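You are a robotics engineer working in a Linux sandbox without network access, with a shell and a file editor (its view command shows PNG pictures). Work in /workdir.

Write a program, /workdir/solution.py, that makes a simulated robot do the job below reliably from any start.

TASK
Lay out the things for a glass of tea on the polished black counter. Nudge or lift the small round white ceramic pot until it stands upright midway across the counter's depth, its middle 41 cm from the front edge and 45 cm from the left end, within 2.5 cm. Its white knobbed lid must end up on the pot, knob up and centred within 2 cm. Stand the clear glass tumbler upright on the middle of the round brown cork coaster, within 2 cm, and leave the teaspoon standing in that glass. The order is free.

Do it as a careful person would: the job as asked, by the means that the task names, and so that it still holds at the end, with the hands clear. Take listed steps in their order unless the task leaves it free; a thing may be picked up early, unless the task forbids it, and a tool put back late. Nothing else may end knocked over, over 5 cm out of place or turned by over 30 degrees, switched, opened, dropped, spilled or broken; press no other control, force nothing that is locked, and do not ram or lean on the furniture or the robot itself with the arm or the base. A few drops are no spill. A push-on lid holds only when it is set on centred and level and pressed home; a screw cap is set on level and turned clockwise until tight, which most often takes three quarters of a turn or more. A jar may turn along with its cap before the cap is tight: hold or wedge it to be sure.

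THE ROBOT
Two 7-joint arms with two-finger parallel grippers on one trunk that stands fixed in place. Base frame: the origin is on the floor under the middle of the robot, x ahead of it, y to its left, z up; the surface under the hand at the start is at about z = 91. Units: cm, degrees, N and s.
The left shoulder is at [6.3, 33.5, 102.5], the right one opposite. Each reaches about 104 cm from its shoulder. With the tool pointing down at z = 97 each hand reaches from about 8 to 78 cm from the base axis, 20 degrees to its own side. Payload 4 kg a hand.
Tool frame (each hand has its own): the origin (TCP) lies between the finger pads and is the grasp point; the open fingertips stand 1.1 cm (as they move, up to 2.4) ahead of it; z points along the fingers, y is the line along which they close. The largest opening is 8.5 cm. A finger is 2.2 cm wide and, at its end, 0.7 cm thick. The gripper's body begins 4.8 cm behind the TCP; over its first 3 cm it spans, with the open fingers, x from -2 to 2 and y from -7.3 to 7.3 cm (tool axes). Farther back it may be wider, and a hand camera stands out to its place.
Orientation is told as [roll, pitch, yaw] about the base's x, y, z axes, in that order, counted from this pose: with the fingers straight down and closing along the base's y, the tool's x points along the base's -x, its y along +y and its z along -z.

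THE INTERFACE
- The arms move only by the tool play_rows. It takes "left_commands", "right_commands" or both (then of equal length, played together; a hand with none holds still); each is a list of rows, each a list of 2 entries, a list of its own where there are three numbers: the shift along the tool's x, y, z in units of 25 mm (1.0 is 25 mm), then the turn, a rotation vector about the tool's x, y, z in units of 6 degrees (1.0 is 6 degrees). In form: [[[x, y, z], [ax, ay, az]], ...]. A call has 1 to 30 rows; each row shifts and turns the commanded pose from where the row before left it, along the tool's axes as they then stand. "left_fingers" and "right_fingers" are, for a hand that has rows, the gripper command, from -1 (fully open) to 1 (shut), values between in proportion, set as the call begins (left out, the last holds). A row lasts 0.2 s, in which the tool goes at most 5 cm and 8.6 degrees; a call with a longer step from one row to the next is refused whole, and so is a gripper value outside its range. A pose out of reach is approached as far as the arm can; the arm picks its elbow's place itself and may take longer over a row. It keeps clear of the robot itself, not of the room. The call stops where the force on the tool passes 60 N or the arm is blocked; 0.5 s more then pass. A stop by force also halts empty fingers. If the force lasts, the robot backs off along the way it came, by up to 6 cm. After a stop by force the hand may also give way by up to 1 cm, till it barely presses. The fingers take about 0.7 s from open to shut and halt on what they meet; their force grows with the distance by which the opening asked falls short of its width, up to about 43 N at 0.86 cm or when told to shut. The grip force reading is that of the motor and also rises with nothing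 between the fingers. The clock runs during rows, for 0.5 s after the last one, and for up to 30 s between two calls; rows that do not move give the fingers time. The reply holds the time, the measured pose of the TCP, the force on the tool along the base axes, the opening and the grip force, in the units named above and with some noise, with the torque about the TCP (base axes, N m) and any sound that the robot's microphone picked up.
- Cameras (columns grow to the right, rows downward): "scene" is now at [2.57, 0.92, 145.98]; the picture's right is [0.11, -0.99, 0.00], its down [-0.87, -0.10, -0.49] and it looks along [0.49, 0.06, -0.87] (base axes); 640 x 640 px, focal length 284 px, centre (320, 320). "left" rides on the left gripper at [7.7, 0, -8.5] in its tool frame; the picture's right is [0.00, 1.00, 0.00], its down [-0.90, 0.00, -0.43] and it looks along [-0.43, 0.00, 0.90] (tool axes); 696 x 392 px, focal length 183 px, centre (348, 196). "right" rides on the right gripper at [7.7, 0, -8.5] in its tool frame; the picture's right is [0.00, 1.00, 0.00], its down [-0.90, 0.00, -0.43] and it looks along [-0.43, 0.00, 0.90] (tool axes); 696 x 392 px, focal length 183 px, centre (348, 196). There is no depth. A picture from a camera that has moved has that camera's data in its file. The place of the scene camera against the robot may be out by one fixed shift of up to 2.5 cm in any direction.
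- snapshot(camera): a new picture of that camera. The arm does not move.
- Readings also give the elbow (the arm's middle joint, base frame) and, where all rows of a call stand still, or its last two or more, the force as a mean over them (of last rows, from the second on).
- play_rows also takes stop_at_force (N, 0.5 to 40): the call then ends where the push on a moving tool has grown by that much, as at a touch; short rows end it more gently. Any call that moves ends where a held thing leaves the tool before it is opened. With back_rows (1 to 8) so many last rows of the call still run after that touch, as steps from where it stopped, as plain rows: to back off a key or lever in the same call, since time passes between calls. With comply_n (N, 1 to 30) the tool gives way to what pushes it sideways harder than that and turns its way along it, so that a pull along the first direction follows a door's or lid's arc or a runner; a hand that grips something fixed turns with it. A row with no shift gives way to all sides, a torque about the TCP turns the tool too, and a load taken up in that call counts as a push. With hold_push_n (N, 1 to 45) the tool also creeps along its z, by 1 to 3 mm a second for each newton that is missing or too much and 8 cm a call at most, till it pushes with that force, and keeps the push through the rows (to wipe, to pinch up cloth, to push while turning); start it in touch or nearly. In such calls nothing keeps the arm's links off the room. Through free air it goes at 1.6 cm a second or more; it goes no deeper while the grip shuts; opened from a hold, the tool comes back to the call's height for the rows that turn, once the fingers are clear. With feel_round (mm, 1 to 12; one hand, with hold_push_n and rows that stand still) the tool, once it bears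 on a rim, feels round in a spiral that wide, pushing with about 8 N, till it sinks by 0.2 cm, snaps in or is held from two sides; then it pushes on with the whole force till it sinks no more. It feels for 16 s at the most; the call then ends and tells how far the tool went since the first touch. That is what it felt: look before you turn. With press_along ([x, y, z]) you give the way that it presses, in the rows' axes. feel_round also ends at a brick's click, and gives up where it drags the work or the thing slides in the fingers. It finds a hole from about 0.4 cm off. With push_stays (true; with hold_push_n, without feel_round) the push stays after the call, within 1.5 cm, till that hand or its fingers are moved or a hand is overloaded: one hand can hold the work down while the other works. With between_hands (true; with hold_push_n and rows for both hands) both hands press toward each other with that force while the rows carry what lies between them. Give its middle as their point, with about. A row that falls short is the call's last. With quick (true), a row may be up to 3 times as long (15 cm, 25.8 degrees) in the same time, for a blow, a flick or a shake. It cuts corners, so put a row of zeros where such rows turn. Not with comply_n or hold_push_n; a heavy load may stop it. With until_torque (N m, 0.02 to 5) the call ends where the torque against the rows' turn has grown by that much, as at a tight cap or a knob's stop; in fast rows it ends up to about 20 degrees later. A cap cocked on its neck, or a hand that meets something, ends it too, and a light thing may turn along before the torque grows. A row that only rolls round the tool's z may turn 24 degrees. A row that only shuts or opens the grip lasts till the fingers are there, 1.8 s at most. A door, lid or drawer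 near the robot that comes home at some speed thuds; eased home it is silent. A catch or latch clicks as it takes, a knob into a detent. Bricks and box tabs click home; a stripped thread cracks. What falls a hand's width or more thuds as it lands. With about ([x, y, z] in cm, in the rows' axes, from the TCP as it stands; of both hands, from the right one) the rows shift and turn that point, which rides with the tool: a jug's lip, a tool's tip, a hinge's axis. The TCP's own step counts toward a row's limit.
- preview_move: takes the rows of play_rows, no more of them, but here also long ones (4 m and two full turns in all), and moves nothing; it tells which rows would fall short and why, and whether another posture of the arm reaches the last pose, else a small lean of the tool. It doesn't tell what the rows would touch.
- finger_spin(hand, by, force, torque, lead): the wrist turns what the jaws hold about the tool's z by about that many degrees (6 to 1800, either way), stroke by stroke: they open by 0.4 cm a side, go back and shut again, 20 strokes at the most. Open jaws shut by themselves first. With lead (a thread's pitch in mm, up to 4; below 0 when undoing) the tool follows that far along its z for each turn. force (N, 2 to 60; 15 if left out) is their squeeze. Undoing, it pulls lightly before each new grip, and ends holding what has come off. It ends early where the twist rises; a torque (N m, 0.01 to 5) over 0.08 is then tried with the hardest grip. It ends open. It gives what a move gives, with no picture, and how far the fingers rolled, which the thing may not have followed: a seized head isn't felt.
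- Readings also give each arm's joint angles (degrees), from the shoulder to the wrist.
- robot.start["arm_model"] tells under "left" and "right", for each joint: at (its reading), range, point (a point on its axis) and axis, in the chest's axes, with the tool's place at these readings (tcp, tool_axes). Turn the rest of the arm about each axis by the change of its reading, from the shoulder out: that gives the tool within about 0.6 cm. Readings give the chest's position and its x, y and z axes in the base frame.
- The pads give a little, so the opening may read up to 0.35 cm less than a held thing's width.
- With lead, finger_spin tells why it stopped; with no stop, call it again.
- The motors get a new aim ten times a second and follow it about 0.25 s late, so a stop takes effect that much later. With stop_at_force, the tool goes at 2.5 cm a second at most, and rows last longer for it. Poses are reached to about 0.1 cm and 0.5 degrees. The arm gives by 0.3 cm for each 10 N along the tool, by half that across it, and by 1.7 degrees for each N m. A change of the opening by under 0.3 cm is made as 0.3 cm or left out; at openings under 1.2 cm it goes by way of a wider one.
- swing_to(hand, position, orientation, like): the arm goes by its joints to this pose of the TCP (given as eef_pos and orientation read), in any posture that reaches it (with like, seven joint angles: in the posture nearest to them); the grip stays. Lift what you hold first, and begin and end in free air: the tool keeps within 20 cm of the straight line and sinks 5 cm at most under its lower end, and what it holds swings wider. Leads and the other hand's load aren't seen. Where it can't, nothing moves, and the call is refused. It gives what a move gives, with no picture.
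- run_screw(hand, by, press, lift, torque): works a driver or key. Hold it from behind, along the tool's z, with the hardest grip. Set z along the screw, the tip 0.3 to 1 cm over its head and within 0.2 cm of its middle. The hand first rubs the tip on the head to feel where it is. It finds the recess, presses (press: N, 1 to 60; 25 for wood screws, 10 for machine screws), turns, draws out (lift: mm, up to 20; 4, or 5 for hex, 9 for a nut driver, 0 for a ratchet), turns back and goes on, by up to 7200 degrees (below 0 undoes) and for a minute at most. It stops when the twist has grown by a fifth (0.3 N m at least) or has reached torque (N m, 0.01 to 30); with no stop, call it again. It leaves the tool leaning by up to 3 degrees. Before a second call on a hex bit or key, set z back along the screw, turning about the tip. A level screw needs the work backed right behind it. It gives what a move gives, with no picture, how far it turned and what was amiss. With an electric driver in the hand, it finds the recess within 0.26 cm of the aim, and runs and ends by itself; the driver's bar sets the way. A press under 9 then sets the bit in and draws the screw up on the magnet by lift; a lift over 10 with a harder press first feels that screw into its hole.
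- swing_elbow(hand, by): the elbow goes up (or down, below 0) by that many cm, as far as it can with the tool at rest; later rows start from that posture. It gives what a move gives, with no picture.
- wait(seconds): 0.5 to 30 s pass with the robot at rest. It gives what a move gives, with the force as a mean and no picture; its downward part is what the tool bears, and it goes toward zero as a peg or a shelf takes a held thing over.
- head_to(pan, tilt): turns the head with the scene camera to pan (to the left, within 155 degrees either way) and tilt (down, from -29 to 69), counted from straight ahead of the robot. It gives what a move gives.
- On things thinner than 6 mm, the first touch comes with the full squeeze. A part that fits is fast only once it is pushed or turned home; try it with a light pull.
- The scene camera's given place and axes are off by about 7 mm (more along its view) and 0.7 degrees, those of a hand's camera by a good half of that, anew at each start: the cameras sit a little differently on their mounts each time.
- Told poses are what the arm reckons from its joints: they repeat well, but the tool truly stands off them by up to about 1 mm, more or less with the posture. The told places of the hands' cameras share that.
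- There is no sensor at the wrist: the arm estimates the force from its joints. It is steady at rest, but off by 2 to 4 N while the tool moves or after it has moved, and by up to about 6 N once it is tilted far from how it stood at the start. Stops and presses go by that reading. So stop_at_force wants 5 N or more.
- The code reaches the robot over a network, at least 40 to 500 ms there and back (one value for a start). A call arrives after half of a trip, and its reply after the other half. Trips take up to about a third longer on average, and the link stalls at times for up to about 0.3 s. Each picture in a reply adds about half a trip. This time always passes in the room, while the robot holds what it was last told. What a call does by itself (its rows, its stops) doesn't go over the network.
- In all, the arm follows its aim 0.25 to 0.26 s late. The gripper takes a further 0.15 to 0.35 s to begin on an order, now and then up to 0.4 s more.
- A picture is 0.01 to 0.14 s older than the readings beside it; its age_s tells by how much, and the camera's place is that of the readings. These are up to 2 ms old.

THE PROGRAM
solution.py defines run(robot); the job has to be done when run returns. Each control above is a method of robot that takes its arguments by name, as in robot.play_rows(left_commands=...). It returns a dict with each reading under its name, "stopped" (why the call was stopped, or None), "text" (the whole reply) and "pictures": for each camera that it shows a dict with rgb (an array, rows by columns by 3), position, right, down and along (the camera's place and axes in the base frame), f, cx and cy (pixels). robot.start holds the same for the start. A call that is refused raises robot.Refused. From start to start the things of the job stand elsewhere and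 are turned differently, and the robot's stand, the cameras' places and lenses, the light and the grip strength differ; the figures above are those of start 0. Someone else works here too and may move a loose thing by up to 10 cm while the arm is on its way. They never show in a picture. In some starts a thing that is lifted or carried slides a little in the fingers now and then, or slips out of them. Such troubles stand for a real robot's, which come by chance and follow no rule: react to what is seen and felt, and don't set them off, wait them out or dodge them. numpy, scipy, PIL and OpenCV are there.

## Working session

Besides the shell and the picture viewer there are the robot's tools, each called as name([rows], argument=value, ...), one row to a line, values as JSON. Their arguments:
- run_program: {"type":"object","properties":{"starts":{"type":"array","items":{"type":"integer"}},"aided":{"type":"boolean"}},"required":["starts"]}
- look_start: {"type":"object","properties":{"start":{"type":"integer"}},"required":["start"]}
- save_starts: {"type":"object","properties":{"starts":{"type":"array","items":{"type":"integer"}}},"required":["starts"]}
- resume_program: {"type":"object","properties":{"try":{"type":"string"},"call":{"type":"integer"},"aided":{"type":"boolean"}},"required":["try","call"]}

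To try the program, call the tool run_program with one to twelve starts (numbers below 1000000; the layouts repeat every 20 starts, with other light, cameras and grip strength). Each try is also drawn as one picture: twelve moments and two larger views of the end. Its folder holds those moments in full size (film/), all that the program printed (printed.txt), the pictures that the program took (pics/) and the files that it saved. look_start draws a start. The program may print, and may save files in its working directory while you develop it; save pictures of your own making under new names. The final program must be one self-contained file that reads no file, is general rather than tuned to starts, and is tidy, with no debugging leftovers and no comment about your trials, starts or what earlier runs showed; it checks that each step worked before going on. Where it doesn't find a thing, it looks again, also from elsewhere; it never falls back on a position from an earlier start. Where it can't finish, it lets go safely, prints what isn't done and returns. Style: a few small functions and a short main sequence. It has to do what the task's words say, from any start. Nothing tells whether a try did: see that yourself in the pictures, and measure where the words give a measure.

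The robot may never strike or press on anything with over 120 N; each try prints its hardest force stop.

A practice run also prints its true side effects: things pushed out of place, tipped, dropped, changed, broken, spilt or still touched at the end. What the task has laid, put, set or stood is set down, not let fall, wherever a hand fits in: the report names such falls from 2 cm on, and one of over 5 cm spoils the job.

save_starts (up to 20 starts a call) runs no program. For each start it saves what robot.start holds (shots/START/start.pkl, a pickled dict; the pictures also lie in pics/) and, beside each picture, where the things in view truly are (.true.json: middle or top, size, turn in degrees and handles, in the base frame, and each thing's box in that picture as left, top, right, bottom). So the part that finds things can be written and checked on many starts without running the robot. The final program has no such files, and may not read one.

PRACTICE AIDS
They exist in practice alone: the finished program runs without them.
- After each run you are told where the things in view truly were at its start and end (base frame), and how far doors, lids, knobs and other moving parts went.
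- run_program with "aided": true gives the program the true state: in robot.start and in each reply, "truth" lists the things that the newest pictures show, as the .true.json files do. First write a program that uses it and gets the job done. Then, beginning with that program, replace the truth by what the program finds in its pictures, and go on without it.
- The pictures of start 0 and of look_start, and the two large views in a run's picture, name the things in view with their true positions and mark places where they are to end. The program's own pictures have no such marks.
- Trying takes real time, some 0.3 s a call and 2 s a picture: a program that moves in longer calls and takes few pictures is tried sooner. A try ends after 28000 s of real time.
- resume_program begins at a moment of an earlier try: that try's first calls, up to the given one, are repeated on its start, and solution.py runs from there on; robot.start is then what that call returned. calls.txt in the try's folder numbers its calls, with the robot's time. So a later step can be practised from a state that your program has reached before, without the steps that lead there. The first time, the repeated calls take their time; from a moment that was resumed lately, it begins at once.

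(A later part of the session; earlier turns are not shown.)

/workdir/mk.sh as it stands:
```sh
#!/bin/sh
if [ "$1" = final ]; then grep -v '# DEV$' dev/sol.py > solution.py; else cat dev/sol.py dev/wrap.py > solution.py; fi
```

run_program(starts=[100,101,102,103,104,105,106,107,108,109])

```text
start 100: the program ran to its end; ended at 220 s after 115 calls; force stops 0; side effects: none; picture: runs/024_start100/film.png
truly, at the start (base frame, cm): sugar bowl middle [40.5, -11.3, 94.2], turned 10.0 degrees; granite counter top [62.0, -35.0, 91.0], turned -90.0 degrees; sugar bowl lid middle [36.2, 23.8, 92.8], turned -19.0 degrees; tumbler middle [31.6, -33.2, 95.6], turned 14.0 degrees; coaster middle [55.2, -36.4, 91.3], turned -159.0 degrees; teaspoon middle [31.5, 0.7, 91.8], turned -5.0 degrees; glass top [31.6, -33.2, 92.2], turned 14.0 degrees; mortar middle [59.0, 27.7, 95.5], turned -90.0 degrees; grinder dial middle [70.2, -11.9, 98.2], turned to 0.0 degrees (shut 0.0, open 144.0); grinder jar middle [76.9, -6.1, 110.9], turned 115.0 degrees; grinder jar lid middle [77.9, -8.3, 117.2], turned 115.0 degrees; kettle switch middle [74.3, -29.8, 94.8], turned to 0.0 degrees (shut 0.0, open 14.0); pestle middle [61.0, 39.2, 92.9], turned -2.0 degrees; top drawer middle [47.2, 29.0, 77.9], slid to 0.0 (shut 0.0, open 47.5); mixer grinder middle [77.9, -8.3, 98.8], turned -65.0 degrees; kettle lid middle [83.5, -26.5, 110.5], turned to -0.0 degrees (shut 0.0, open 82.0)
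truly, at the end (base frame, cm): sugar bowl middle [64.3, 14.7, 94.2], turned 41.0 degrees; granite counter top [62.0, -35.0, 91.0], turned -90.0 degrees; sugar bowl lid middle [64.2, 14.6, 98.6], turned 41.0 degrees; tumbler middle [55.1, -36.4, 96.2], turned -1.0 degrees; coaster middle [55.2, -36.4, 91.3], turned -159.0 degrees; teaspoon middle [56.2, -37.6, 98.7], turned 135.0 degrees; glass top [55.1, -36.4, 92.8], turned -1.0 degrees; mortar middle [59.0, 27.7, 95.5], turned -90.0 degrees; pestle middle [61.0, 39.2, 92.9], turned -2.0 degrees; top drawer middle [47.2, 29.0, 77.9], slid to 0.0 (shut 0.0, open 47.5); kettle switch middle [74.3, -29.8, 94.8], turned to 0.0 degrees (shut 0.0, open 14.0); grinder dial middle [70.2, -11.9, 98.2], turned to 0.0 degrees (shut 0.0, open 144.0)
truly, parts that move: grinder dial turns from 0 (shut) to 144 (open) degrees: 0 at the start, 0 to 0 on the way, 0 at the end; kettle switch turns from 0 (shut) to 14 (open) degrees: 0 at the start, 0 to 0 on the way, 0 at the end; top drawer slides from 0 (shut) to 475 (open) mm: 0 at the start, 0 to 0 on the way, 0 at the end; kettle lid turns from 0 (shut) to 82 (open) degrees: -0 at the start, -0 to -0 on the way, -0 at the end; timer dial turns from 0 (shut) to 355 (open) degrees: 0 at the start, 0 to 0 on the way, 0 at the end; second drawer slides from 0 (shut) to 475 (open) mm: 0 at the start, 0 to 0 on the way, 0 at the end
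All is laid out.

start 101: the program ran to its end; ended at 246 s after 110 calls; force stops 0; side effects: none; picture: runs/024_start101/film.png
truly, at the start (base frame, cm): sugar bowl middle [38.5, 8.8, 94.2], turned 167.0 degrees; granite counter top [62.0, -40.0, 91.0], turned -90.0 degrees; sugar bowl lid middle [29.7, 22.7, 92.8], turned 97.0 degrees; tumbler middle [34.8, -4.6, 95.6], turned -165.0 degrees; coaster middle [55.3, -25.7, 91.3], turned 24.0 degrees; teaspoon middle [34.2, 41.5, 91.8], turned 101.0 degrees; glass top [34.8, -4.6, 92.2], turned -165.0 degrees; mortar middle [49.9, 36.0, 95.5], turned -90.0 degrees; grinder dial middle [70.2, -16.9, 98.2], turned to 0.0 degrees (shut 0.0, open 144.0); grinder jar lid middle [77.9, -13.3, 117.2], turned 115.0 degrees; grinder jar middle [76.9, -11.1, 110.9], turned 115.0 degrees; pestle middle [51.9, 47.5, 92.9], turned -2.0 degrees
truly, at the end (base frame, cm): sugar bowl middle [64.3, 9.7, 94.2], turned -178.0 degrees; granite counter top [62.0, -40.0, 91.0], turned -90.0 degrees; sugar bowl lid middle [64.2, 9.7, 98.6], turned 156.0 degrees; tumbler middle [55.4, -25.7, 96.2], turned 120.0 degrees; coaster middle [55.3, -25.7, 91.3], turned 24.0 degrees; teaspoon middle [56.9, -26.5, 98.7], turned 152.0 degrees; glass top [55.4, -25.7, 92.8], turned 120.0 degrees; mortar middle [49.9, 36.0, 95.5], turned -90.0 degrees; pestle middle [51.9, 47.5, 92.9], turned -2.0 degrees; grinder dial middle [70.2, -16.9, 98.2], turned to 0.0 degrees (shut 0.0, open 144.0); top drawer middle [47.2, 24.0, 77.9], slid to 0.0 (shut 0.0, open 47.5); kettle switch middle [74.3, -34.8, 94.8], turned to 0.0 degrees (shut 0.0, open 14.0); grinder jar lid middle [77.9, -13.3, 117.2], turned 115.0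 degrees; grinder jar middle [76.9, -11.1, 110.9], turned 115.0 degrees; kettle lid middle [83.5, -31.5, 110.5], turned to -0.0 degrees (shut 0.0, open 82.0)
truly, parts that move: grinder dial turns from 0 (shut) to 144 (open) degrees: 0 at the start, 0 to 0 on the way, 0 at the end; top drawer slides from 0 (shut) to 475 (open) mm: 0 at the start, 0 to 0 on the way, 0 at the end; kettle lid turns from 0 (shut) to 82 (open) degrees: -0 at the start, -0 to -0 on the way, -0 at the end; kettle switch turns from 0 (shut) to 14 (open) degrees: 0 at the start, 0 to 0 on the way, 0 at the end; second drawer slides from 0 (shut) to 475 (open) mm: 0 at the start, 0 to 0 on the way, 0 at the end; timer dial turns from 0 (shut) to 355 (open) degrees: 0 at the start, 0 to 0 on the way, 0 at the end
All is laid out.

start 102: the program ran to its end; ended at 278 s after 141 calls; force stops 0; side effects: none; picture: runs/024_start102/film.png
truly, at the start (base frame, cm): sugar bowl middle [61.1, -6.7, 94.2], turned -163.0 degrees; granite counter top [72.0, -40.0, 91.0], turned -90.0 degrees; sugar bowl lid middle [40.2, 7.1, 92.8], turned -14.0 degrees; tumbler middle [38.8, -32.6, 95.6], turned -2.0 degrees; coaster middle [66.6, -22.8, 91.3], turned -125.0 degrees; teaspoon middle [43.9, 24.0, 91.8], turned -165.0 degrees; glass top [38.8, -32.6, 92.2], turned -2.0 degrees
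truly, at the end (base frame, cm): sugar bowl middle [74.4, 9.4, 94.2], turned -163.0 degrees; granite counter top [72.0, -40.0, 91.0], turned -90.0 degrees; sugar bowl lid middle [74.5, 9.3, 98.6], turned -55.0 degrees; tumbler middle [66.3, -22.9, 96.2], turned 29.0 degrees; coaster middle [66.6, -22.8, 91.3], turned -125.0 degrees; teaspoon middle [67.1, -24.3, 98.7], turned 119.0 degrees; glass top [66.3, -22.9, 92.8], turned 29.0 degrees; mortar middle [69.0, 31.2, 95.5], turned -90.0 degrees; top drawer middle [57.2, 24.0, 77.9], slid to 0.0 (shut 0.0, open 47.5); pestle middle [71.0, 42.7, 92.9], turned -2.0 degrees
truly, parts that move: top drawer slides from 0 (shut) to 475 (open) mm: 0 at the start, 0 to 0 on the way, 0 at the end; grinder dial turns from 0 (shut) to 144 (open) degrees: 0 at the start, 0 to 0 on the way, 0 at the end; kettle switch turns from 0 (shut) to 14 (open) degrees: 0 at the start, 0 to 0 on the way, 0 at the end; kettle lid turns from 0 (shut) to 82 (open) degrees: -0 at the start, -0 to -0 on the way, -0 at the end; timer dial turns from 0 (shut) to 355 (open) degrees: 0 at the start, 0 to 0 on the way, 0 at the end; second drawer slides from 0 (shut) to 475 (open) mm: 0 at the start, 0 to 0 on the way, 0 at the end
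Looking again: the glass is not seen where it should be
All is laid out.

start 103: the program ran to its end; ended at 272 s after 146 calls; force stops 0; side effects: none; picture: runs/024_start103/film.png
truly, at the start (base frame, cm): sugar bowl middle [51.9, 3.4, 94.2], turned -142.0 degrees; granite counter top [67.0, -40.0, 91.0], turned -90.0 degrees; sugar bowl lid middle [39.8, 28.9, 92.8], turned 144.0 degrees; tumbler middle [34.2, 6.5, 95.6], turned -13.0 degrees; coaster middle [61.1, -18.6, 91.3], turned 76.0 degrees; teaspoon middle [50.3, 27.0, 91.8], turned 88.0 degrees; glass top [34.2, 6.5, 92.2], turned -13.0 degrees; mortar middle [64.0, 40.1, 95.5], turned -90.0 degrees; top drawer middle [52.2, 24.0, 77.9], slid to 0.0 (shut 0.0, open 47.5); grinder dial middle [75.2, -16.9, 98.2], turned to 0.0 degrees (shut 0.0, open 144.0)
truly, at the end (base frame, cm): sugar bowl middle [69.3, 9.7, 94.2], turned -128.0 degrees; granite counter top [67.0, -40.0, 91.0], turned -90.0 degrees; sugar bowl lid middle [69.3, 9.8, 98.6], turned 148.0 degrees; tumbler middle [61.0, -18.7, 96.2], turned -46.0 degrees; coaster middle [61.1, -18.6, 91.3], turned 76.0 degrees; teaspoon middle [62.6, -19.2, 98.7], turned 164.0 degrees; glass top [61.0, -18.7, 92.8], turned -46.0 degrees; mortar middle [64.0, 40.1, 95.5], turned -90.0 degrees; top drawer middle [52.2, 24.0, 77.9], slid to 0.0 (shut 0.0, open 47.5); grinder dial middle [75.2, -16.9, 98.2], turned to 0.0 degrees (shut 0.0, open 144.0); pestle middle [66.0, 51.6, 92.9], turned -2.0 degrees
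truly, parts that move: top drawer slides from 0 (shut) to 475 (open) mm: 0 at the start, 0 to 0 on the way, 0 at the end; grinder dial turns from 0 (shut) to 144 (open) degrees: 0 at the start, 0 to 0 on the way, 0 at the end; kettle switch turns from 0 (shut) to 14 (open) degrees: 0 at the start, 0 to 0 on the way, 0 at the end; kettle lid turns from 0 (shut) to 82 (open) degrees: -0 at the start, -0 to -0 on the way, -0 at the end; second drawer slides from 0 (shut) to 475 (open) mm: 0 at the start, 0 to 0 on the way, 0 at the end; timer dial turns from 0 (shut) to 355 (open) degrees: 0 at the start, 0 to 0 on the way, 0 at the end; third drawer slides from 0 (shut) to 475 (open) mm: 0 at the start, 0 to 0 on the way, 0 at the end
Looking again: stopped in row 12 (left hand): the held thing left the tool; the commanded pose is now the measured one
All is laid out.

start 104: the program ran to its end; ended at 255 s after 126 calls; force stops 0; side effects: none; picture: runs/024_start104/film.png
truly, at the start (base frame, cm): sugar bowl middle [57.1, 5.9, 94.2], turned 173.0 degrees; granite counter top [67.0, -40.0, 91.0], turned -90.0 degrees; sugar bowl lid middle [33.1, -0.4, 92.8], turned 174.0 degrees; tumbler middle [38.4, -19.7, 95.6], turned 83.0 degrees; coaster middle [51.2, -14.8, 91.3], turned 45.0 degrees; teaspoon middle [42.5, 39.4, 91.8], turned -79.0 degrees; glass top [38.4, -19.7, 92.2], turned 83.0 degrees; grinder dial middle [75.2, -16.9, 98.2], turned to 0.0 degrees (shut 0.0, open 144.0); grinder jar lid middle [82.9, -13.3, 117.2], turned 115.0 degrees; grinder jar middle [81.9, -11.1, 110.9], turned 115.0 degrees
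truly, at the end (base frame, cm): sugar bowl middle [69.3, 9.5, 94.2], turned -172.0 degrees; granite counter top [67.0, -40.0, 91.0], turned -90.0 degrees; sugar bowl lid middle [69.3, 9.4, 98.6], turned -141.0 degrees; tumbler middle [51.3, -14.7, 96.2], turned 84.0 degrees; coaster middle [51.2, -14.8, 91.3], turned 45.0 degrees; teaspoon middle [52.8, -15.1, 98.7], turned 164.0 degrees; glass top [51.3, -14.7, 92.8], turned 84.0 degrees; mortar middle [67.0, 36.0, 95.5], turned -90.0 degrees; top drawer middle [52.2, 24.0, 77.9], slid to 0.0 (shut 0.0, open 47.5); grinder dial middle [75.2, -16.9, 98.2], turned to 0.0 degrees (shut 0.0, open 144.0)
truly, parts that move: grinder dial turns from 0 (shut) to 144 (open) degrees: 0 at the start, 0 to 0 on the way, 0 at the end; top drawer slides from 0 (shut) to 475 (open) mm: 0 at the start, 0 to 0 on the way, 0 at the end; kettle switch turns from 0 (shut) to 14 (open) degrees: 0 at the start, 0 to 0 on the way, 0 at the end; kettle lid turns from 0 (shut) to 82 (open) degrees: -0 at the start, -0 to -0 on the way, -0 at the end; timer dial turns from 0 (shut) to 355 (open) degrees: 0 at the start, 0 to 0 on the way, 0 at the end; second drawer slides from 0 (shut) to 475 (open) mm: 0 at the start, 0 to 0 on the way, 0 at the end
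All is laid out.

start 105: the program ran to its end; ended at 296 s after 137 calls; force stops 0; side effects: none; picture: runs/024_start105/film.png
truly, at the start (base frame, cm): sugar bowl middle [44.4, -14.5, 94.2], turned 145.0 degrees; sugar bowl lid middle [55.3, 10.1, 92.8], turned -55.0 degrees; tumbler middle [53.3, -28.0, 95.6], turned 7.0 degrees; coaster middle [61.9, -9.7, 91.3], turned 6.0 degrees; teaspoon middle [35.7, 19.0, 91.8], turned 134.0 degrees; glass top [53.3, -28.0, 92.2], turned 7.0 degrees; grinder dial middle [75.2, -16.9, 98.2], turned to 0.0 degrees (shut 0.0, open 144.0); grinder jar middle [81.9, -11.1, 110.9], turned 115.0 degrees; grinder jar lid middle [82.9, -13.2, 117.2], turned 115.0 degrees; top drawer middle [52.2, 24.0, 77.9], slid to 0.0 (shut 0.0, open 47.5); mixer grinder middle [82.9, -13.2, 98.8], turned -65.0 degrees; kettle switch middle [79.3, -34.8, 94.8], turned to 0.0 degrees (shut 0.0, open 14.0)
truly, at the end (base frame, cm): sugar bowl middle [69.7, 9.3, 94.2], turned 161.0 degrees; granite counter top [67.0, -40.0, 91.0], turned -90.0 degrees; sugar bowl lid middle [69.6, 9.3, 98.6], turned -11.0 degrees; tumbler middle [62.1, -9.7, 96.2], turned 35.0 degrees; coaster middle [61.9, -9.7, 91.3], turned 6.0 degrees; teaspoon middle [62.8, -11.2, 98.7], turned 115.0 degrees; glass top [62.1, -9.7, 92.8], turned 35.0 degrees; mortar middle [69.2, 36.0, 95.5], turned -90.0 degrees; top drawer middle [52.2, 24.0, 77.9], slid to 0.0 (shut 0.0, open 47.5); grinder dial middle [75.2, -16.9, 98.2], turned to 0.0 degrees (shut 0.0, open 144.0)
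truly, parts that move: grinder dial turns from 0 (shut) to 144 (open) degrees: 0 at the start, 0 to 0 on the way, 0 at the end; top drawer slides from 0 (shut) to 475 (open) mm: 0 at the start, 0 to 0 on the way, 0 at the end; kettle switch turns from 0 (shut) to 14 (open) degrees: 0 at the start, 0 to 0 on the way, 0 at the end; kettle lid turns from 0 (shut) to 82 (open) degrees: -0 at the start, -0 to -0 on the way, -0 at the end; timer dial turns from 0 (shut) to 355 (open) degrees: 0 at the start, 0 to 0 on the way, 0 at the end; second drawer slides from 0 (shut) to 475 (open) mm: 0 at the start, 0 to 0 on the way, 0 at the end
Looking again: the glass is not seen where it should be
All is laid out.

start 106: the program ran to its end; ended at 207 s after 109 calls; force stops 0; side effects: none; picture: runs/024_start106/film.png
truly, at the start (base frame, cm): sugar bowl middle [40.4, -5.4, 94.2], turned -57.0 degrees; granite counter top [67.0, -40.0, 91.0], turned -90.0 degrees; sugar bowl lid middle [47.3, 22.7, 92.8], turned 37.0 degrees; tumbler middle [55.9, -11.0, 95.6], turned -127.0 degrees; coaster middle [56.7, -26.6, 91.3], turned -144.0 degrees; teaspoon middle [39.9, 7.9, 91.8], turned 24.0 degrees; glass top [55.9, -11.0, 92.2], turned -127.0 degrees; mortar middle [64.0, 24.6, 95.5], turned -90.0 degrees; grinder dial middle [75.2, -16.9, 98.2], turned to 0.0 degrees (shut 0.0, open 144.0); top drawer middle [52.2, 24.0, 77.9], slid to 0.0 (shut 0.0, open 47.5); grinder jar lid middle [82.9, -13.3, 117.2], turned 115.0 degrees
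truly, at the end (base frame, cm): sugar bowl middle [69.3, 9.6, 94.2], turned -42.0 degrees; granite counter top [67.0, -40.0, 91.0], turned -90.0 degrees; sugar bowl lid middle [69.3, 9.6, 98.6], turned 37.0 degrees; tumbler middle [56.8, -26.6, 96.2], turned -157.0 degrees; coaster middle [56.7, -26.6, 91.3], turned -144.0 degrees; teaspoon middle [58.2, -27.5, 98.7], turned 150.0 degrees; glass top [56.8, -26.6, 92.8], turned -157.0 degrees; mortar middle [64.0, 24.6, 95.5], turned -90.0 degrees; pestle middle [66.0, 36.1, 92.9], turned -2.0 degrees; top drawer middle [52.2, 24.0, 77.9], slid to 0.0 (shut 0.0, open 47.5); grinder dial middle [75.2, -16.9, 98.2], turned to 0.0 degrees (shut 0.0, open 144.0)
truly, parts that move: grinder dial turns from 0 (shut) to 144 (open) degrees: 0 at the start, 0 to 0 on the way, 0 at the end; top drawer slides from 0 (shut) to 475 (open) mm: 0 at the start, 0 to 0 on the way, 0 at the end; kettle switch turns from 0 (shut) to 14 (open) degrees: 0 at the start, 0 to 0 on the way, 0 at the end; kettle lid turns from 0 (shut) to 82 (open) degrees: -0 at the start, -0 to -0 on the way, -0 at the end; timer dial turns from 0 (shut) to 355 (open) degrees: 0 at the start, 0 to 0 on the way, 0 at the end; second drawer slides from 0 (shut) to 475 (open) mm: 0 at the start, 0 to 0 on the way, 0 at the end
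All is laid out.

start 107: the program ran to its end; ended at 372 s after 190 calls; force stops 0; side effects: none; picture: runs/024_start107/film.png
truly, at the start (base frame, cm): sugar bowl middle [51.5, 14.2, 94.2], turned -17.0 degrees; granite counter top [62.0, -40.0, 91.0], turned -90.0 degrees; sugar bowl lid middle [28.1, 15.6, 92.8], turned -179.0 degrees; tumbler middle [35.5, -12.9, 95.6], turned -120.0 degrees; coaster middle [33.2, -28.5, 91.3], turned -35.0 degrees; teaspoon middle [29.7, 35.1, 91.8], turned -149.0 degrees; glass top [35.5, -12.9, 92.2], turned -120.0 degrees; mortar middle [49.2, 36.0, 95.5], turned -90.0 degrees; grinder dial middle [70.2, -16.9, 98.2], turned to 0.0 degrees (shut 0.0, open 144.0); grinder jar middle [76.9, -11.1, 110.9], turned 115.0 degrees; grinder jar lid middle [77.9, -13.3, 117.2], turned 115.0 degrees
truly, at the end (base frame, cm): sugar bowl middle [64.4, 9.3, 94.2], turned -3.0 degrees; granite counter top [62.0, -40.0, 91.0], turned -90.0 degrees; sugar bowl lid middle [64.3, 9.3, 98.6], turned -180.0 degrees; tumbler middle [33.1, -28.5, 96.2], turned -139.0 degrees; coaster middle [33.2, -28.5, 91.3], turned -35.0 degrees; teaspoon middle [33.1, -30.1, 98.7], turned 90.0 degrees; glass top [33.1, -28.5, 92.8], turned -139.0 degrees; mortar middle [49.2, 36.0, 95.5], turned -90.0 degrees; pestle middle [51.2, 47.5, 92.9], turned -2.0 degrees; grinder dial middle [70.2, -16.9, 98.2], turned to 0.0 degrees (shut 0.0, open 144.0); top drawer middle [47.2, 24.0, 77.9], slid to 0.0 (shut 0.0, open 47.5); kettle switch middle [74.3, -34.8, 94.8], turned to 0.0 degrees (shut 0.0, open 14.0); grinder jar lid middle [77.9, -13.3, 117.2], turned 115.0 degrees; grinder jar middle [76.9, -11.1, 110.9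], turned 115.0 degrees; kettle lid middle [83.5, -31.5, 110.5], turned to -0.0 degrees (shut 0.0, open 82.0)
truly, parts that move: grinder dial turns from 0 (shut) to 144 (open) degrees: 0 at the start, 0 to 0 on the way, 0 at the end; top drawer slides from 0 (shut) to 475 (open) mm: 0 at the start, 0 to 0 on the way, 0 at the end; kettle switch turns from 0 (shut) to 14 (open) degrees: 0 at the start, 0 to 0 on the way, 0 at the end; kettle lid turns from 0 (shut) to 82 (open) degrees: -0 at the start, -0 to -0 on the way, -0 at the end; second drawer slides from 0 (shut) to 475 (open) mm: 0 at the start, 0 to 0 on the way, 0 at the end; timer dial turns from 0 (shut) to 355 (open) degrees: 0 at the start, 0 to 0 on the way, 0 at the end
Looking again: the glass is not seen where it should be
Looking again: stopped in row 4 (left hand): the held thing left the tool; the commanded pose is now the measured one
All is laid out.

start 108: the program ran to its end; ended at 298 s after 153 calls; force stops 0; side effects: none; picture: runs/024_start108/film.png
truly, at the start (base frame, cm): sugar bowl middle [33.1, 5.5, 94.2], turned -74.0 degrees; granite counter top [62.0, -35.0, 91.0], turned -90.0 degrees; sugar bowl lid middle [47.7, 19.4, 92.8], turned 169.0 degrees; tumbler middle [27.1, -28.7, 95.6], turned 125.0 degrees; coaster middle [47.2, -18.0, 91.3], turned 147.0 degrees; teaspoon middle [31.6, 33.3, 91.8], turned -70.0 degrees; glass top [27.1, -28.7, 92.2], turned 125.0 degrees; mortar middle [50.6, 41.0, 95.5], turned -90.0 degrees; grinder dial middle [70.2, -11.9, 98.2], turned to 0.0 degrees (shut 0.0, open 144.0)
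truly, at the end (base frame, cm): sugar bowl middle [64.3, 14.6, 94.2], turned -44.0 degrees; granite counter top [62.0, -35.0, 91.0], turned -90.0 degrees; sugar bowl lid middle [64.3, 14.6, 98.6], turned -147.0 degrees; tumbler middle [47.0, -17.9, 96.2], turned 146.0 degrees; coaster middle [47.2, -18.0, 91.3], turned 147.0 degrees; teaspoon middle [48.4, -18.7, 98.7], turned 151.0 degrees; glass top [47.0, -17.9, 92.8], turned 146.0 degrees; mortar middle [50.6, 41.0, 95.5], turned -90.0 degrees; pestle middle [52.6, 52.5, 92.9], turned -2.0 degrees; top drawer middle [47.2, 29.0, 77.9], slid to 0.0 (shut 0.0, open 47.5); kettle switch middle [74.3, -29.8, 94.8], turned to 0.0 degrees (shut 0.0, open 14.0); grinder dial middle [70.2, -11.9, 98.2], turned to 0.0 degrees (shut 0.0, open 144.0)
truly, parts that move: grinder dial turns from 0 (shut) to 144 (open) degrees: 0 at the start, 0 to 0 on the way, 0 at the end; top drawer slides from 0 (shut) to 475 (open) mm: 0 at the start, 0 to 0 on the way, 0 at the end; kettle switch turns from 0 (shut) to 14 (open) degrees: 0 at the start, 0 to 0 on the way, 0 at the end; kettle lid turns from 0 (shut) to 82 (open) degrees: -0 at the start, -0 to -0 on the way, -0 at the end; second drawer slides from 0 (shut) to 475 (open) mm: 0 at the start, 0 to 0 on the way, 0 at the end; timer dial turns from 0 (shut) to 355 (open) degrees: 0 at the start, 0 to 0 on the way, 0 at the end
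Looking again: the glass did not come down as it should
All is laid out.

start 109: the program ran to its end; ended at 294 s after 158 calls; force stops 0; side effects: none; picture: runs/024_start109/film.png
truly, at the start (base frame, cm): sugar bowl middle [53.3, 9.3, 94.2], turned -140.0 degrees; granite counter top [67.0, -40.0, 91.0], turned -90.0 degrees; sugar bowl lid middle [33.0, -4.5, 92.8], turned 94.0 degrees; tumbler middle [45.2, -5.8, 95.6], turned 167.0 degrees; coaster middle [46.7, -42.0, 91.3], turned 78.0 degrees; teaspoon middle [36.6, 22.8, 91.8], turned -99.0 degrees; mortar middle [64.0, 27.2, 95.5], turned -90.0 degrees; top drawer middle [52.2, 24.0, 77.9], slid to 0.0 (shut 0.0, open 47.5)
truly, at the end (base frame, cm): sugar bowl middle [69.4, 9.5, 94.2], turned -74.0 degrees; granite counter top [67.0, -40.0, 91.0], turned -90.0 degrees; sugar bowl lid middle [69.5, 9.4, 98.6], turned 124.0 degrees; tumbler middle [46.7, -42.1, 96.2], turned 91.0 degrees; coaster middle [46.7, -42.0, 91.3], turned 78.0 degrees; teaspoon middle [47.8, -43.3, 98.7], turned 135.0 degrees; glass top [46.7, -42.1, 92.8], turned 91.0 degrees; mortar middle [64.0, 27.2, 95.5], turned -90.0 degrees; pestle middle [66.0, 38.7, 92.9], turned -2.0 degrees; top drawer middle [52.2, 24.0, 77.9], slid to 0.0 (shut 0.0, open 47.5); grinder dial middle [75.2, -16.9, 98.2], turned to 0.0 degrees (shut 0.0, open 144.0)
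truly, parts that move: top drawer slides from 0 (shut) to 475 (open) mm: 0 at the start, 0 to 0 on the way, 0 at the end; grinder dial turns from 0 (shut) to 144 (open) degrees: 0 at the start, 0 to 0 on the way, 0 at the end; kettle switch turns from 0 (shut) to 14 (open) degrees: 0 at the start, 0 to 0 on the way, 0 at the end; kettle lid turns from 0 (shut) to 82 (open) degrees: -0 at the start, -0 to -0 on the way, -0 at the end; second drawer slides from 0 (shut) to 475 (open) mm: 0 at the start, 0 to 0 on the way, 0 at the end; timer dial turns from 0 (shut) to 355 (open) degrees: 0 at the start, 0 to 0 on the way, 0 at the end
Looking again: the pot was not gripped
All is laid out.
```

```bash
cd /workdir && ls runs/024_start108 runs/024_start108/pics | head -30; head -3 runs/024_start108/calls.txt; for s in 102 105 107 108 109; do echo $s; ls runs/024_start$s/pics/*.png | xargs -n1 basename | tr '\n' ' ' | cut -c1-400; echo; done
```

```text
runs/024_start108:
calls.txt
film
film.png
pics
printed.txt
solution.py

runs/024_start108/pics:
000_left.json
000_left.png
000_right.json
000_right.png
000_scene.json
000_scene.png
002_left.json
002_left.png
005_right.json
005_right.png
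007_left.json
007_left.png
010_left.json
010_left.png
012_left.json
012_left.png
014_left.json
014_left.png
017_right.json
017_right.png
019_right.json
1 2.8 s play_rows
2 3.0 s snapshot
3 6.2 s play_rows
102
000_left.png 000_right.png 000_scene.png 002_left.png 006_right.png 009_left.png 011_left.png 014_left.png 016_left.png 018_right.png 021_right.png 024_right.png 026_right.png 031_right.png 035_left.png 039_right.png 043_left.png 045_left.png 048_left.png 050_left.png 052_right.png 055_right.png 057_right.png 059_right.png 064_right.png 073_right.png 080_right.png 085_left.png 100_left.png 105_rig

105
000_left.png 000_right.png 000_scene.png 002_left.png 006_right.png 009_left.png 011_left.png 014_left.png 016_left.png 018_right.png 021_right.png 024_right.png 026_right.png 031_right.png 036_left.png 040_right.png 042_left.png 045_left.png 049_left.png 051_left.png 054_right.png 057_right.png 059_right.png 062_right.png 067_right.png 076_right.png 084_right.png 089_left.png 104_left.png 108_lef

107
000_left.png 000_right.png 000_scene.png 004_left.png 006_right.png 010_left.png 013_left.png 015_left.png 017_left.png 020_right.png 022_right.png 025_right.png 027_right.png 032_right.png 036_left.png 040_right.png 042_left.png 045_left.png 047_left.png 050_left.png 052_right.png 055_right.png 058_right.png 061_right.png 066_right.png 075_right.png 082_right.png 087_left.png 101_left.png 105_rig

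108
000_left.png 000_right.png 000_scene.png 002_left.png 005_right.png 007_left.png 010_left.png 012_left.png 014_left.png 017_right.png 019_right.png 022_right.png 024_right.png 030_left.png 039_left.png 054_left.png 058_right.png 060_left.png 063_left.png 065_left.png 069_left.png 071_right.png 074_right.png 076_right.png 078_right.png 083_right.png 092_right.png 099_right.png 104_left.png 118_left

109
000_left.png 000_right.png 000_scene.png 002_left.png 005_right.png 007_left.png 009_left.png 012_left.png 014_left.png 017_right.png 019_right.png 022_right.png 024_right.png 029_right.png 039_right.png 046_right.png 051_left.png 063_left.png 067_right.png 069_left.png 072_left.png 075_left.png 078_left.png 080_right.png 082_right.png 085_right.png 087_right.png 092_left.png 106_left.png 110_left
```

View /workdir/runs/024_start108/film.png

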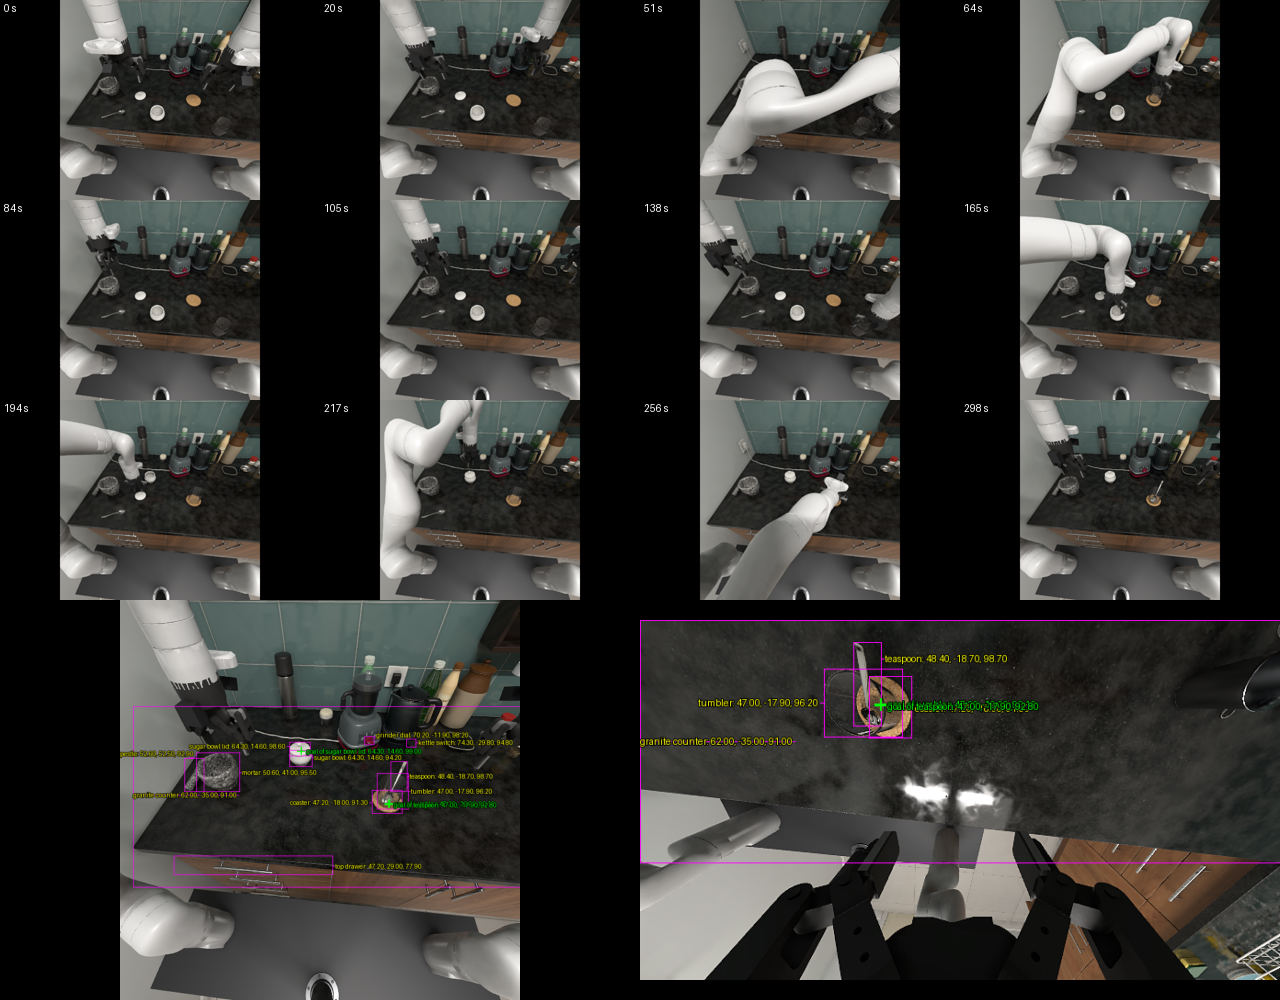

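```bash
cd /workdir && cp solution.py dev/final_024.py && ./mk.sh && python3 - <<'E'
import cv2,numpy as np
fs=['024_start102/pics/031_right','024_start105/pics/031_right','024_start107/pics/032_right','024_start108/pics/039_left','024_start109/pics/051_left','024_start108/pics/030_left']
ims=[]
for f in fs:
    im=cv2.imread(f'/workdir/runs/{f}.png'); cv2.putText(im,f,(5,385),0,.6,(0,0,255),2); ims.append(im)
cv2.imwrite('/workdir/pics/sheet.png',np.vstack([np.hstack(ims[i:i+2]) for i in range(0,6,2)]))
E
```

```text
(no output)
```

View /workdir/pics/sheet.png

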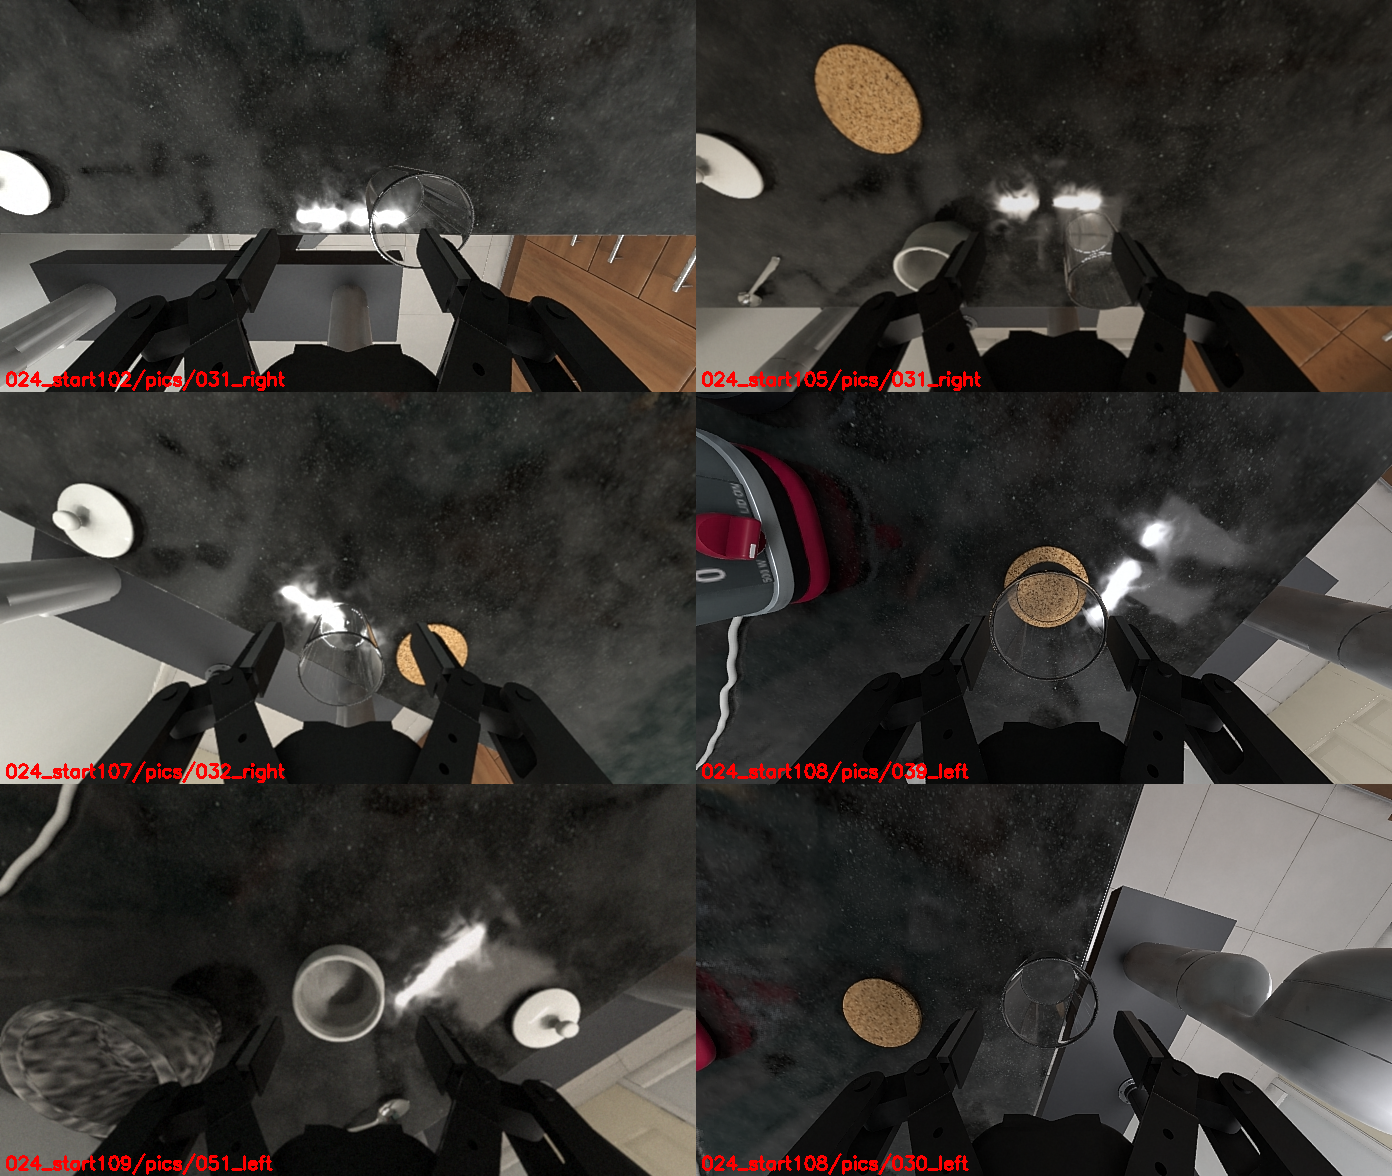

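run_program(starts=[108,109], aided=true)

```text
start 108: the program ran to its end; ended at 446 s after 209 calls; force stops 0; side effects: none; picture: runs/025_start108/film.png
truly, at the start (base frame, cm): sugar bowl middle [33.1, 5.5, 94.2], turned -74.0 degrees; granite counter top [62.0, -35.0, 91.0], turned -90.0 degrees; sugar bowl lid middle [47.7, 19.4, 92.8], turned 169.0 degrees; tumbler middle [27.1, -28.7, 95.6], turned 125.0 degrees; coaster middle [47.2, -18.0, 91.3], turned 147.0 degrees; teaspoon middle [31.6, 33.3, 91.8], turned -70.0 degrees; glass top [27.1, -28.7, 92.2], turned 125.0 degrees; mortar middle [50.6, 41.0, 95.5], turned -90.0 degrees; grinder dial middle [70.2, -11.9, 98.2], turned to 0.0 degrees (shut 0.0, open 144.0)
truly, at the end (base frame, cm): sugar bowl middle [64.3, 14.7, 94.2], turned -40.0 degrees; granite counter top [62.0, -35.0, 91.0], turned -90.0 degrees; sugar bowl lid middle [64.3, 14.7, 98.6], turned 148.0 degrees; tumbler middle [47.1, -17.7, 96.2], turned 144.0 degrees; coaster middle [47.2, -18.0, 91.3], turned 147.0 degrees; teaspoon middle [47.8, -19.2, 98.7], turned 120.0 degrees; glass top [47.1, -17.7, 92.8], turned 144.0 degrees; mortar middle [50.6, 41.0, 95.5], turned -90.0 degrees; pestle middle [52.6, 52.5, 92.9], turned -2.0 degrees; top drawer middle [47.2, 29.0, 77.9], slid to 0.0 (shut 0.0, open 47.5); kettle switch middle [74.3, -29.8, 94.8], turned to 0.0 degrees (shut 0.0, open 14.0); grinder dial middle [70.2, -11.9, 98.2], turned to 0.0 degrees (shut 0.0, open 144.0)
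truly, parts that move: grinder dial turns from 0 (shut) to 144 (open) degrees: 0 at the start, 0 to 0 on the way, 0 at the end; top drawer slides from 0 (shut) to 475 (open) mm: 0 at the start, 0 to 0 on the way, 0 at the end; kettle switch turns from 0 (shut) to 14 (open) degrees: 0 at the start, 0 to 0 on the way, 0 at the end; kettle lid turns from 0 (shut) to 82 (open) degrees: -0 at the start, -0 to -0 on the way, -0 at the end; second drawer slides from 0 (shut) to 475 (open) mm: 0 at the start, 0 to 0 on the way, 0 at the end; timer dial turns from 0 (shut) to 355 (open) degrees: 0 at the start, 0 to 0 on the way, 0 at the end
Looking again: the glass is not seen where it should be
Looking again: stopped in row 6 (left hand): the held thing left the tool; the commanded pose is now the measured one
Looking again: stopped in row 19 (left hand): the held thing left the tool; the commanded pose is now the measured one
All is laid out.

start 109: the program ran to its end; ended at 267 s after 137 calls; force stops 0; side effects: none; picture: runs/025_start109/film.png
truly, at the start (base frame, cm): sugar bowl middle [53.3, 9.3, 94.2], turned -140.0 degrees; granite counter top [67.0, -40.0, 91.0], turned -90.0 degrees; sugar bowl lid middle [33.0, -4.5, 92.8], turned 94.0 degrees; tumbler middle [45.2, -5.8, 95.6], turned 167.0 degrees; coaster middle [46.7, -42.0, 91.3], turned 78.0 degrees; teaspoon middle [36.6, 22.8, 91.8], turned -99.0 degrees; mortar middle [64.0, 27.2, 95.5], turned -90.0 degrees; top drawer middle [52.2, 24.0, 77.9], slid to 0.0 (shut 0.0, open 47.5)
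truly, at the end (base frame, cm): sugar bowl middle [69.7, 9.3, 94.2], turned -156.0 degrees; granite counter top [67.0, -40.0, 91.0], turned -90.0 degrees; sugar bowl lid middle [69.6, 9.2, 98.6], turned 124.0 degrees; tumbler middle [46.6, -41.9, 96.2], turned 105.0 degrees; coaster middle [46.7, -42.0, 91.3], turned 78.0 degrees; teaspoon middle [47.5, -43.3, 98.7], turned 118.0 degrees; glass top [46.6, -41.9, 92.8], turned 105.0 degrees; mortar middle [64.0, 27.2, 95.5], turned -90.0 degrees; pestle middle [66.0, 38.7, 92.9], turned -2.0 degrees; top drawer middle [52.2, 24.0, 77.9], slid to 0.0 (shut 0.0, open 47.5); grinder dial middle [75.2, -16.9, 98.2], turned to 0.0 degrees (shut 0.0, open 144.0)
truly, parts that move: top drawer slides from 0 (shut) to 475 (open) mm: 0 at the start, 0 to 0 on the way, 0 at the end; grinder dial turns from 0 (shut) to 144 (open) degrees: 0 at the start, 0 to 0 on the way, 0 at the end; kettle switch turns from 0 (shut) to 14 (open) degrees: 0 at the start, 0 to 0 on the way, 0 at the end; kettle lid turns from 0 (shut) to 82 (open) degrees: -0 at the start, -0 to -0 on the way, -0 at the end; second drawer slides from 0 (shut) to 475 (open) mm: 0 at the start, 0 to 0 on the way, 0 at the end; timer dial turns from 0 (shut) to 355 (open) degrees: 0 at the start, 0 to 0 on the way, 0 at the end
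Looking again: the glass is not seen where it should be
All is laid out.
```

```bash
cd /workdir && sed -n 36,46p runs/024_start108/calls.txt | tr '\n' ';'; echo; sed -n 49,60p runs/024_start109/calls.txt | tr '\n' ';'; cat > solution.py <<'E'
def run(robot):
    s = robot.start
    print(s["text"][:1500] if "text" in s else "")
    print([(t["name"], t["centre"], t.get("tilt")) for t in s.get("truth") or [] if t["name"] in ("tumbler", "coaster", "sugar bowl")])
    r = robot.snapshot(camera="left")
    print([(t["name"], t["centre"], t.get("tilt")) for t in r.get("truth") or [] if t["name"] in ("tumbler", "coaster", "sugar bowl")])
E
```

```text
36 72.6 s play_rows;37 74.3 s play_rows;38 76.0 s play_rows;39 77.9 s play_rows;40 79.6 s play_rows;41 84.1 s play_rows;42 85.8 s play_rows;43 86.0 s snapshot;44 90.6 s play_rows;45 92.3 s play_rows;46 92.5 s snapshot;
49 87.6 s play_rows;50 87.7 s snapshot;51 92.4 s play_rows;52 94.0 s play_rows;53 94.1 s snapshot;54 95.7 s play_rows;55 95.8 s snapshot;56 99.3 s play_rows;57 99.4 s snapshot;58 101.7 s swing_to;59 103.6 s play_rows;60 103.7 s snapshot;
```

```bash
cd /workdir && for s in 108 109; do sed -n 22,56p runs/024_start$s/calls.txt | sed 's/ s / /; s/play_rows/p/' | tr '\n' ';'; echo; done; cat runs/024_start108/pics/039_left.json | head -c 600; echo; cat runs/024_start109/pics/051_left.json | head -c 600
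```

```text
22 46.5 p;23 50.8 p;24 51.0 snapshot;25 52.0 p;26 55.1 p;27 56.0 p;28 58.0 p;29 59.8 p;30 63.8 p;31 64.0 snapshot;32 65.0 p;33 65.9 p;34 67.2 p;35 68.6 p;36 72.6 p;37 74.3 p;38 76.0 p;39 77.9 p;40 79.6 p;41 84.1 p;42 85.8 p;43 86.0 snapshot;44 90.6 p;45 92.3 p;46 92.5 snapshot;47 94.4 p;48 94.7 snapshot;49 98.2 p;50 98.4 snapshot;51 100.3 p;52 100.5 snapshot;53 102.7 swing_to;54 105.1 p;55 105.3 snapshot;56 107.8 p;
22 40.4 p;23 43.4 p;24 43.5 snapshot;25 44.4 p;26 47.4 p;27 48.2 p;28 50.2 p;29 51.6 p;30 56.7 p;31 56.8 snapshot;32 57.6 p;33 58.5 p;34 60.9 p;35 62.7 p;36 64.3 p;37 64.4 snapshot;38 67.3 p;39 68.9 p;40 71.9 p;41 72.0 snapshot;42 72.8 p;43 75.9 p;44 76.7 p;45 79.1 p;46 81.7 p;47 83.3 p;48 86.0 p;49 87.6 p;50 87.7 snapshot;51 92.4 p;52 94.0 p;53 94.1 snapshot;54 95.7 p;55 95.8 snapshot;56 99.3 p;
{"position": [50.39, -23.41, 112.39], "right": [-0.8682, -0.4961, 0.0076], "down": [-0.4766, 0.8381, 0.2656], "along": [-0.1381, 0.2269, -0.9641], "f": 183.0, "cx": 348.0, "cy": 196.0, "age_s": 0.031}
{"position": [57.38, 5.0, 112.4], "right": [-0.7111, -0.7032, 0.001], "down": [-0.6781, 0.6861, 0.2636], "along": [-0.186, 0.1868, -0.9646], "f": 183.0, "cx": 348.0, "cy": 196.0, "age_s": 0.131}
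```

resume_program(try="024_start108", call=34, aided=true)

```text
start 108: the program ran to its end; ended at 68 s after 1 calls; force stops 0; side effects: glass is still touched; picture: runs/026_start108/film.png
truly, at the start (base frame, cm): sugar bowl middle [33.1, 5.5, 94.2], turned -74.0 degrees; granite counter top [62.0, -35.0, 91.0], turned -90.0 degrees; sugar bowl lid middle [47.7, 19.4, 92.8], turned 169.0 degrees; tumbler middle [27.1, -28.7, 95.6], turned 125.0 degrees; coaster middle [47.2, -18.0, 91.3], turned 147.0 degrees; teaspoon middle [31.6, 33.3, 91.8], turned -70.0 degrees; glass top [27.1, -28.7, 92.2], turned 125.0 degrees; mortar middle [50.6, 41.0, 95.5], turned -90.0 degrees; grinder dial middle [70.2, -11.9, 98.2], turned to 0.0 degrees (shut 0.0, open 144.0)
truly, at the end (base frame, cm): sugar bowl middle [33.1, 5.5, 94.2], turned -74.0 degrees; granite counter top [62.0, -35.0, 91.0], turned -90.0 degrees; sugar bowl lid middle [47.7, 19.4, 92.8], turned 169.0 degrees; tumbler middle [47.3, -18.2, 96.2], turned 143.0 degrees; coaster middle [47.2, -18.0, 91.3], turned 147.0 degrees; teaspoon middle [31.6, 33.3, 91.8], turned -70.0 degrees; glass top [47.3, -18.2, 92.8], turned 143.0 degrees; grinder dial middle [70.2, -11.9, 98.2], turned to 0.0 degrees (shut 0.0, open 144.0); mixer grinder middle [77.9, -8.3, 98.8], turned -65.0 degrees; kettle middle [83.1, -29.3, 101.4], turned -98.0 degrees; kettle lid middle [83.5, -26.5, 110.5], turned to -0.0 degrees (shut 0.0, open 82.0); kettle base middle [83.5, -26.1, 92.1], turned -98.0 degrees
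truly, parts that move: grinder dial turns from 0 (shut) to 144 (open) degrees: 0 at the start, 0 to 0 on the way, 0 at the end; top drawer slides from 0 (shut) to 475 (open) mm: 0 at the start, 0 to 0 on the way, 0 at the end; kettle switch turns from 0 (shut) to 14 (open) degrees: 0 at the start, 0 to 0 on the way, 0 at the end; kettle lid turns from 0 (shut) to 82 (open) degrees: -0 at the start, -0 to -0 on the way, -0 at the end
clock: 67.2
left_eef_pos: [47.35, -18.25, 102.14]
left_orientation: [0.0, 10.2, 119.8]
left_ft_force: [0.8, 1.0, -0.3]
left_ft_torque: [-0.13, 0.38, -0.22]
left_opening: 7.8
left_finger_force: 34.4
left_joint angles: [53.0, 43.5, 7.5, 47.3, -7.4, 79.5, 13.0]
left_elbow: [23.9, 10.09, 132.98]
right_eef_pos: [31.98, -62.02, 118.16]
right_orientation: [0.1, 0.1, 149.9]
right_ft_force: [-0.5, 0.6, 1.7]
right_ft_torque: [0.0, -0.09, -0.04]
right_opening: 8.53
right_finger_force: 0.1
right_joint angles: [-10.7, 13.2, 51.6, 70.8, -10.4, 100.7, 29.5]
right_elbow: [15.79, -35.59, 143.3]
left joints allow a turn about the tool's z of: [180.0, -200.0]
chest position: [-0.01, 0.01, 102.47]
chest axes: [[1.0, 0.0, 0.0], [0.0, 1.0, 0.0], [0.0, 0.0, 1.0]]
head pan, tilt: [5.9, 52.9]
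stopped in row 3 (left hand): the force on the tool changed by as much as was asked; the commanded pose now lies on the row's line, as far along as the tool got
[('sugar bowl', [33.1, 5.5, 94.2], 0), ('tumbler', [47.3, -18.2, 96.2], 0), ('coaster', [47.2, -18.0, 91.3], 0)]
[('sugar bowl', [33.1, 5.5, 94.2], 0), ('tumbler', [47.3, -18.2, 96.2], 0), ('coaster', [47.2, -18.0, 91.3], 0)]
```

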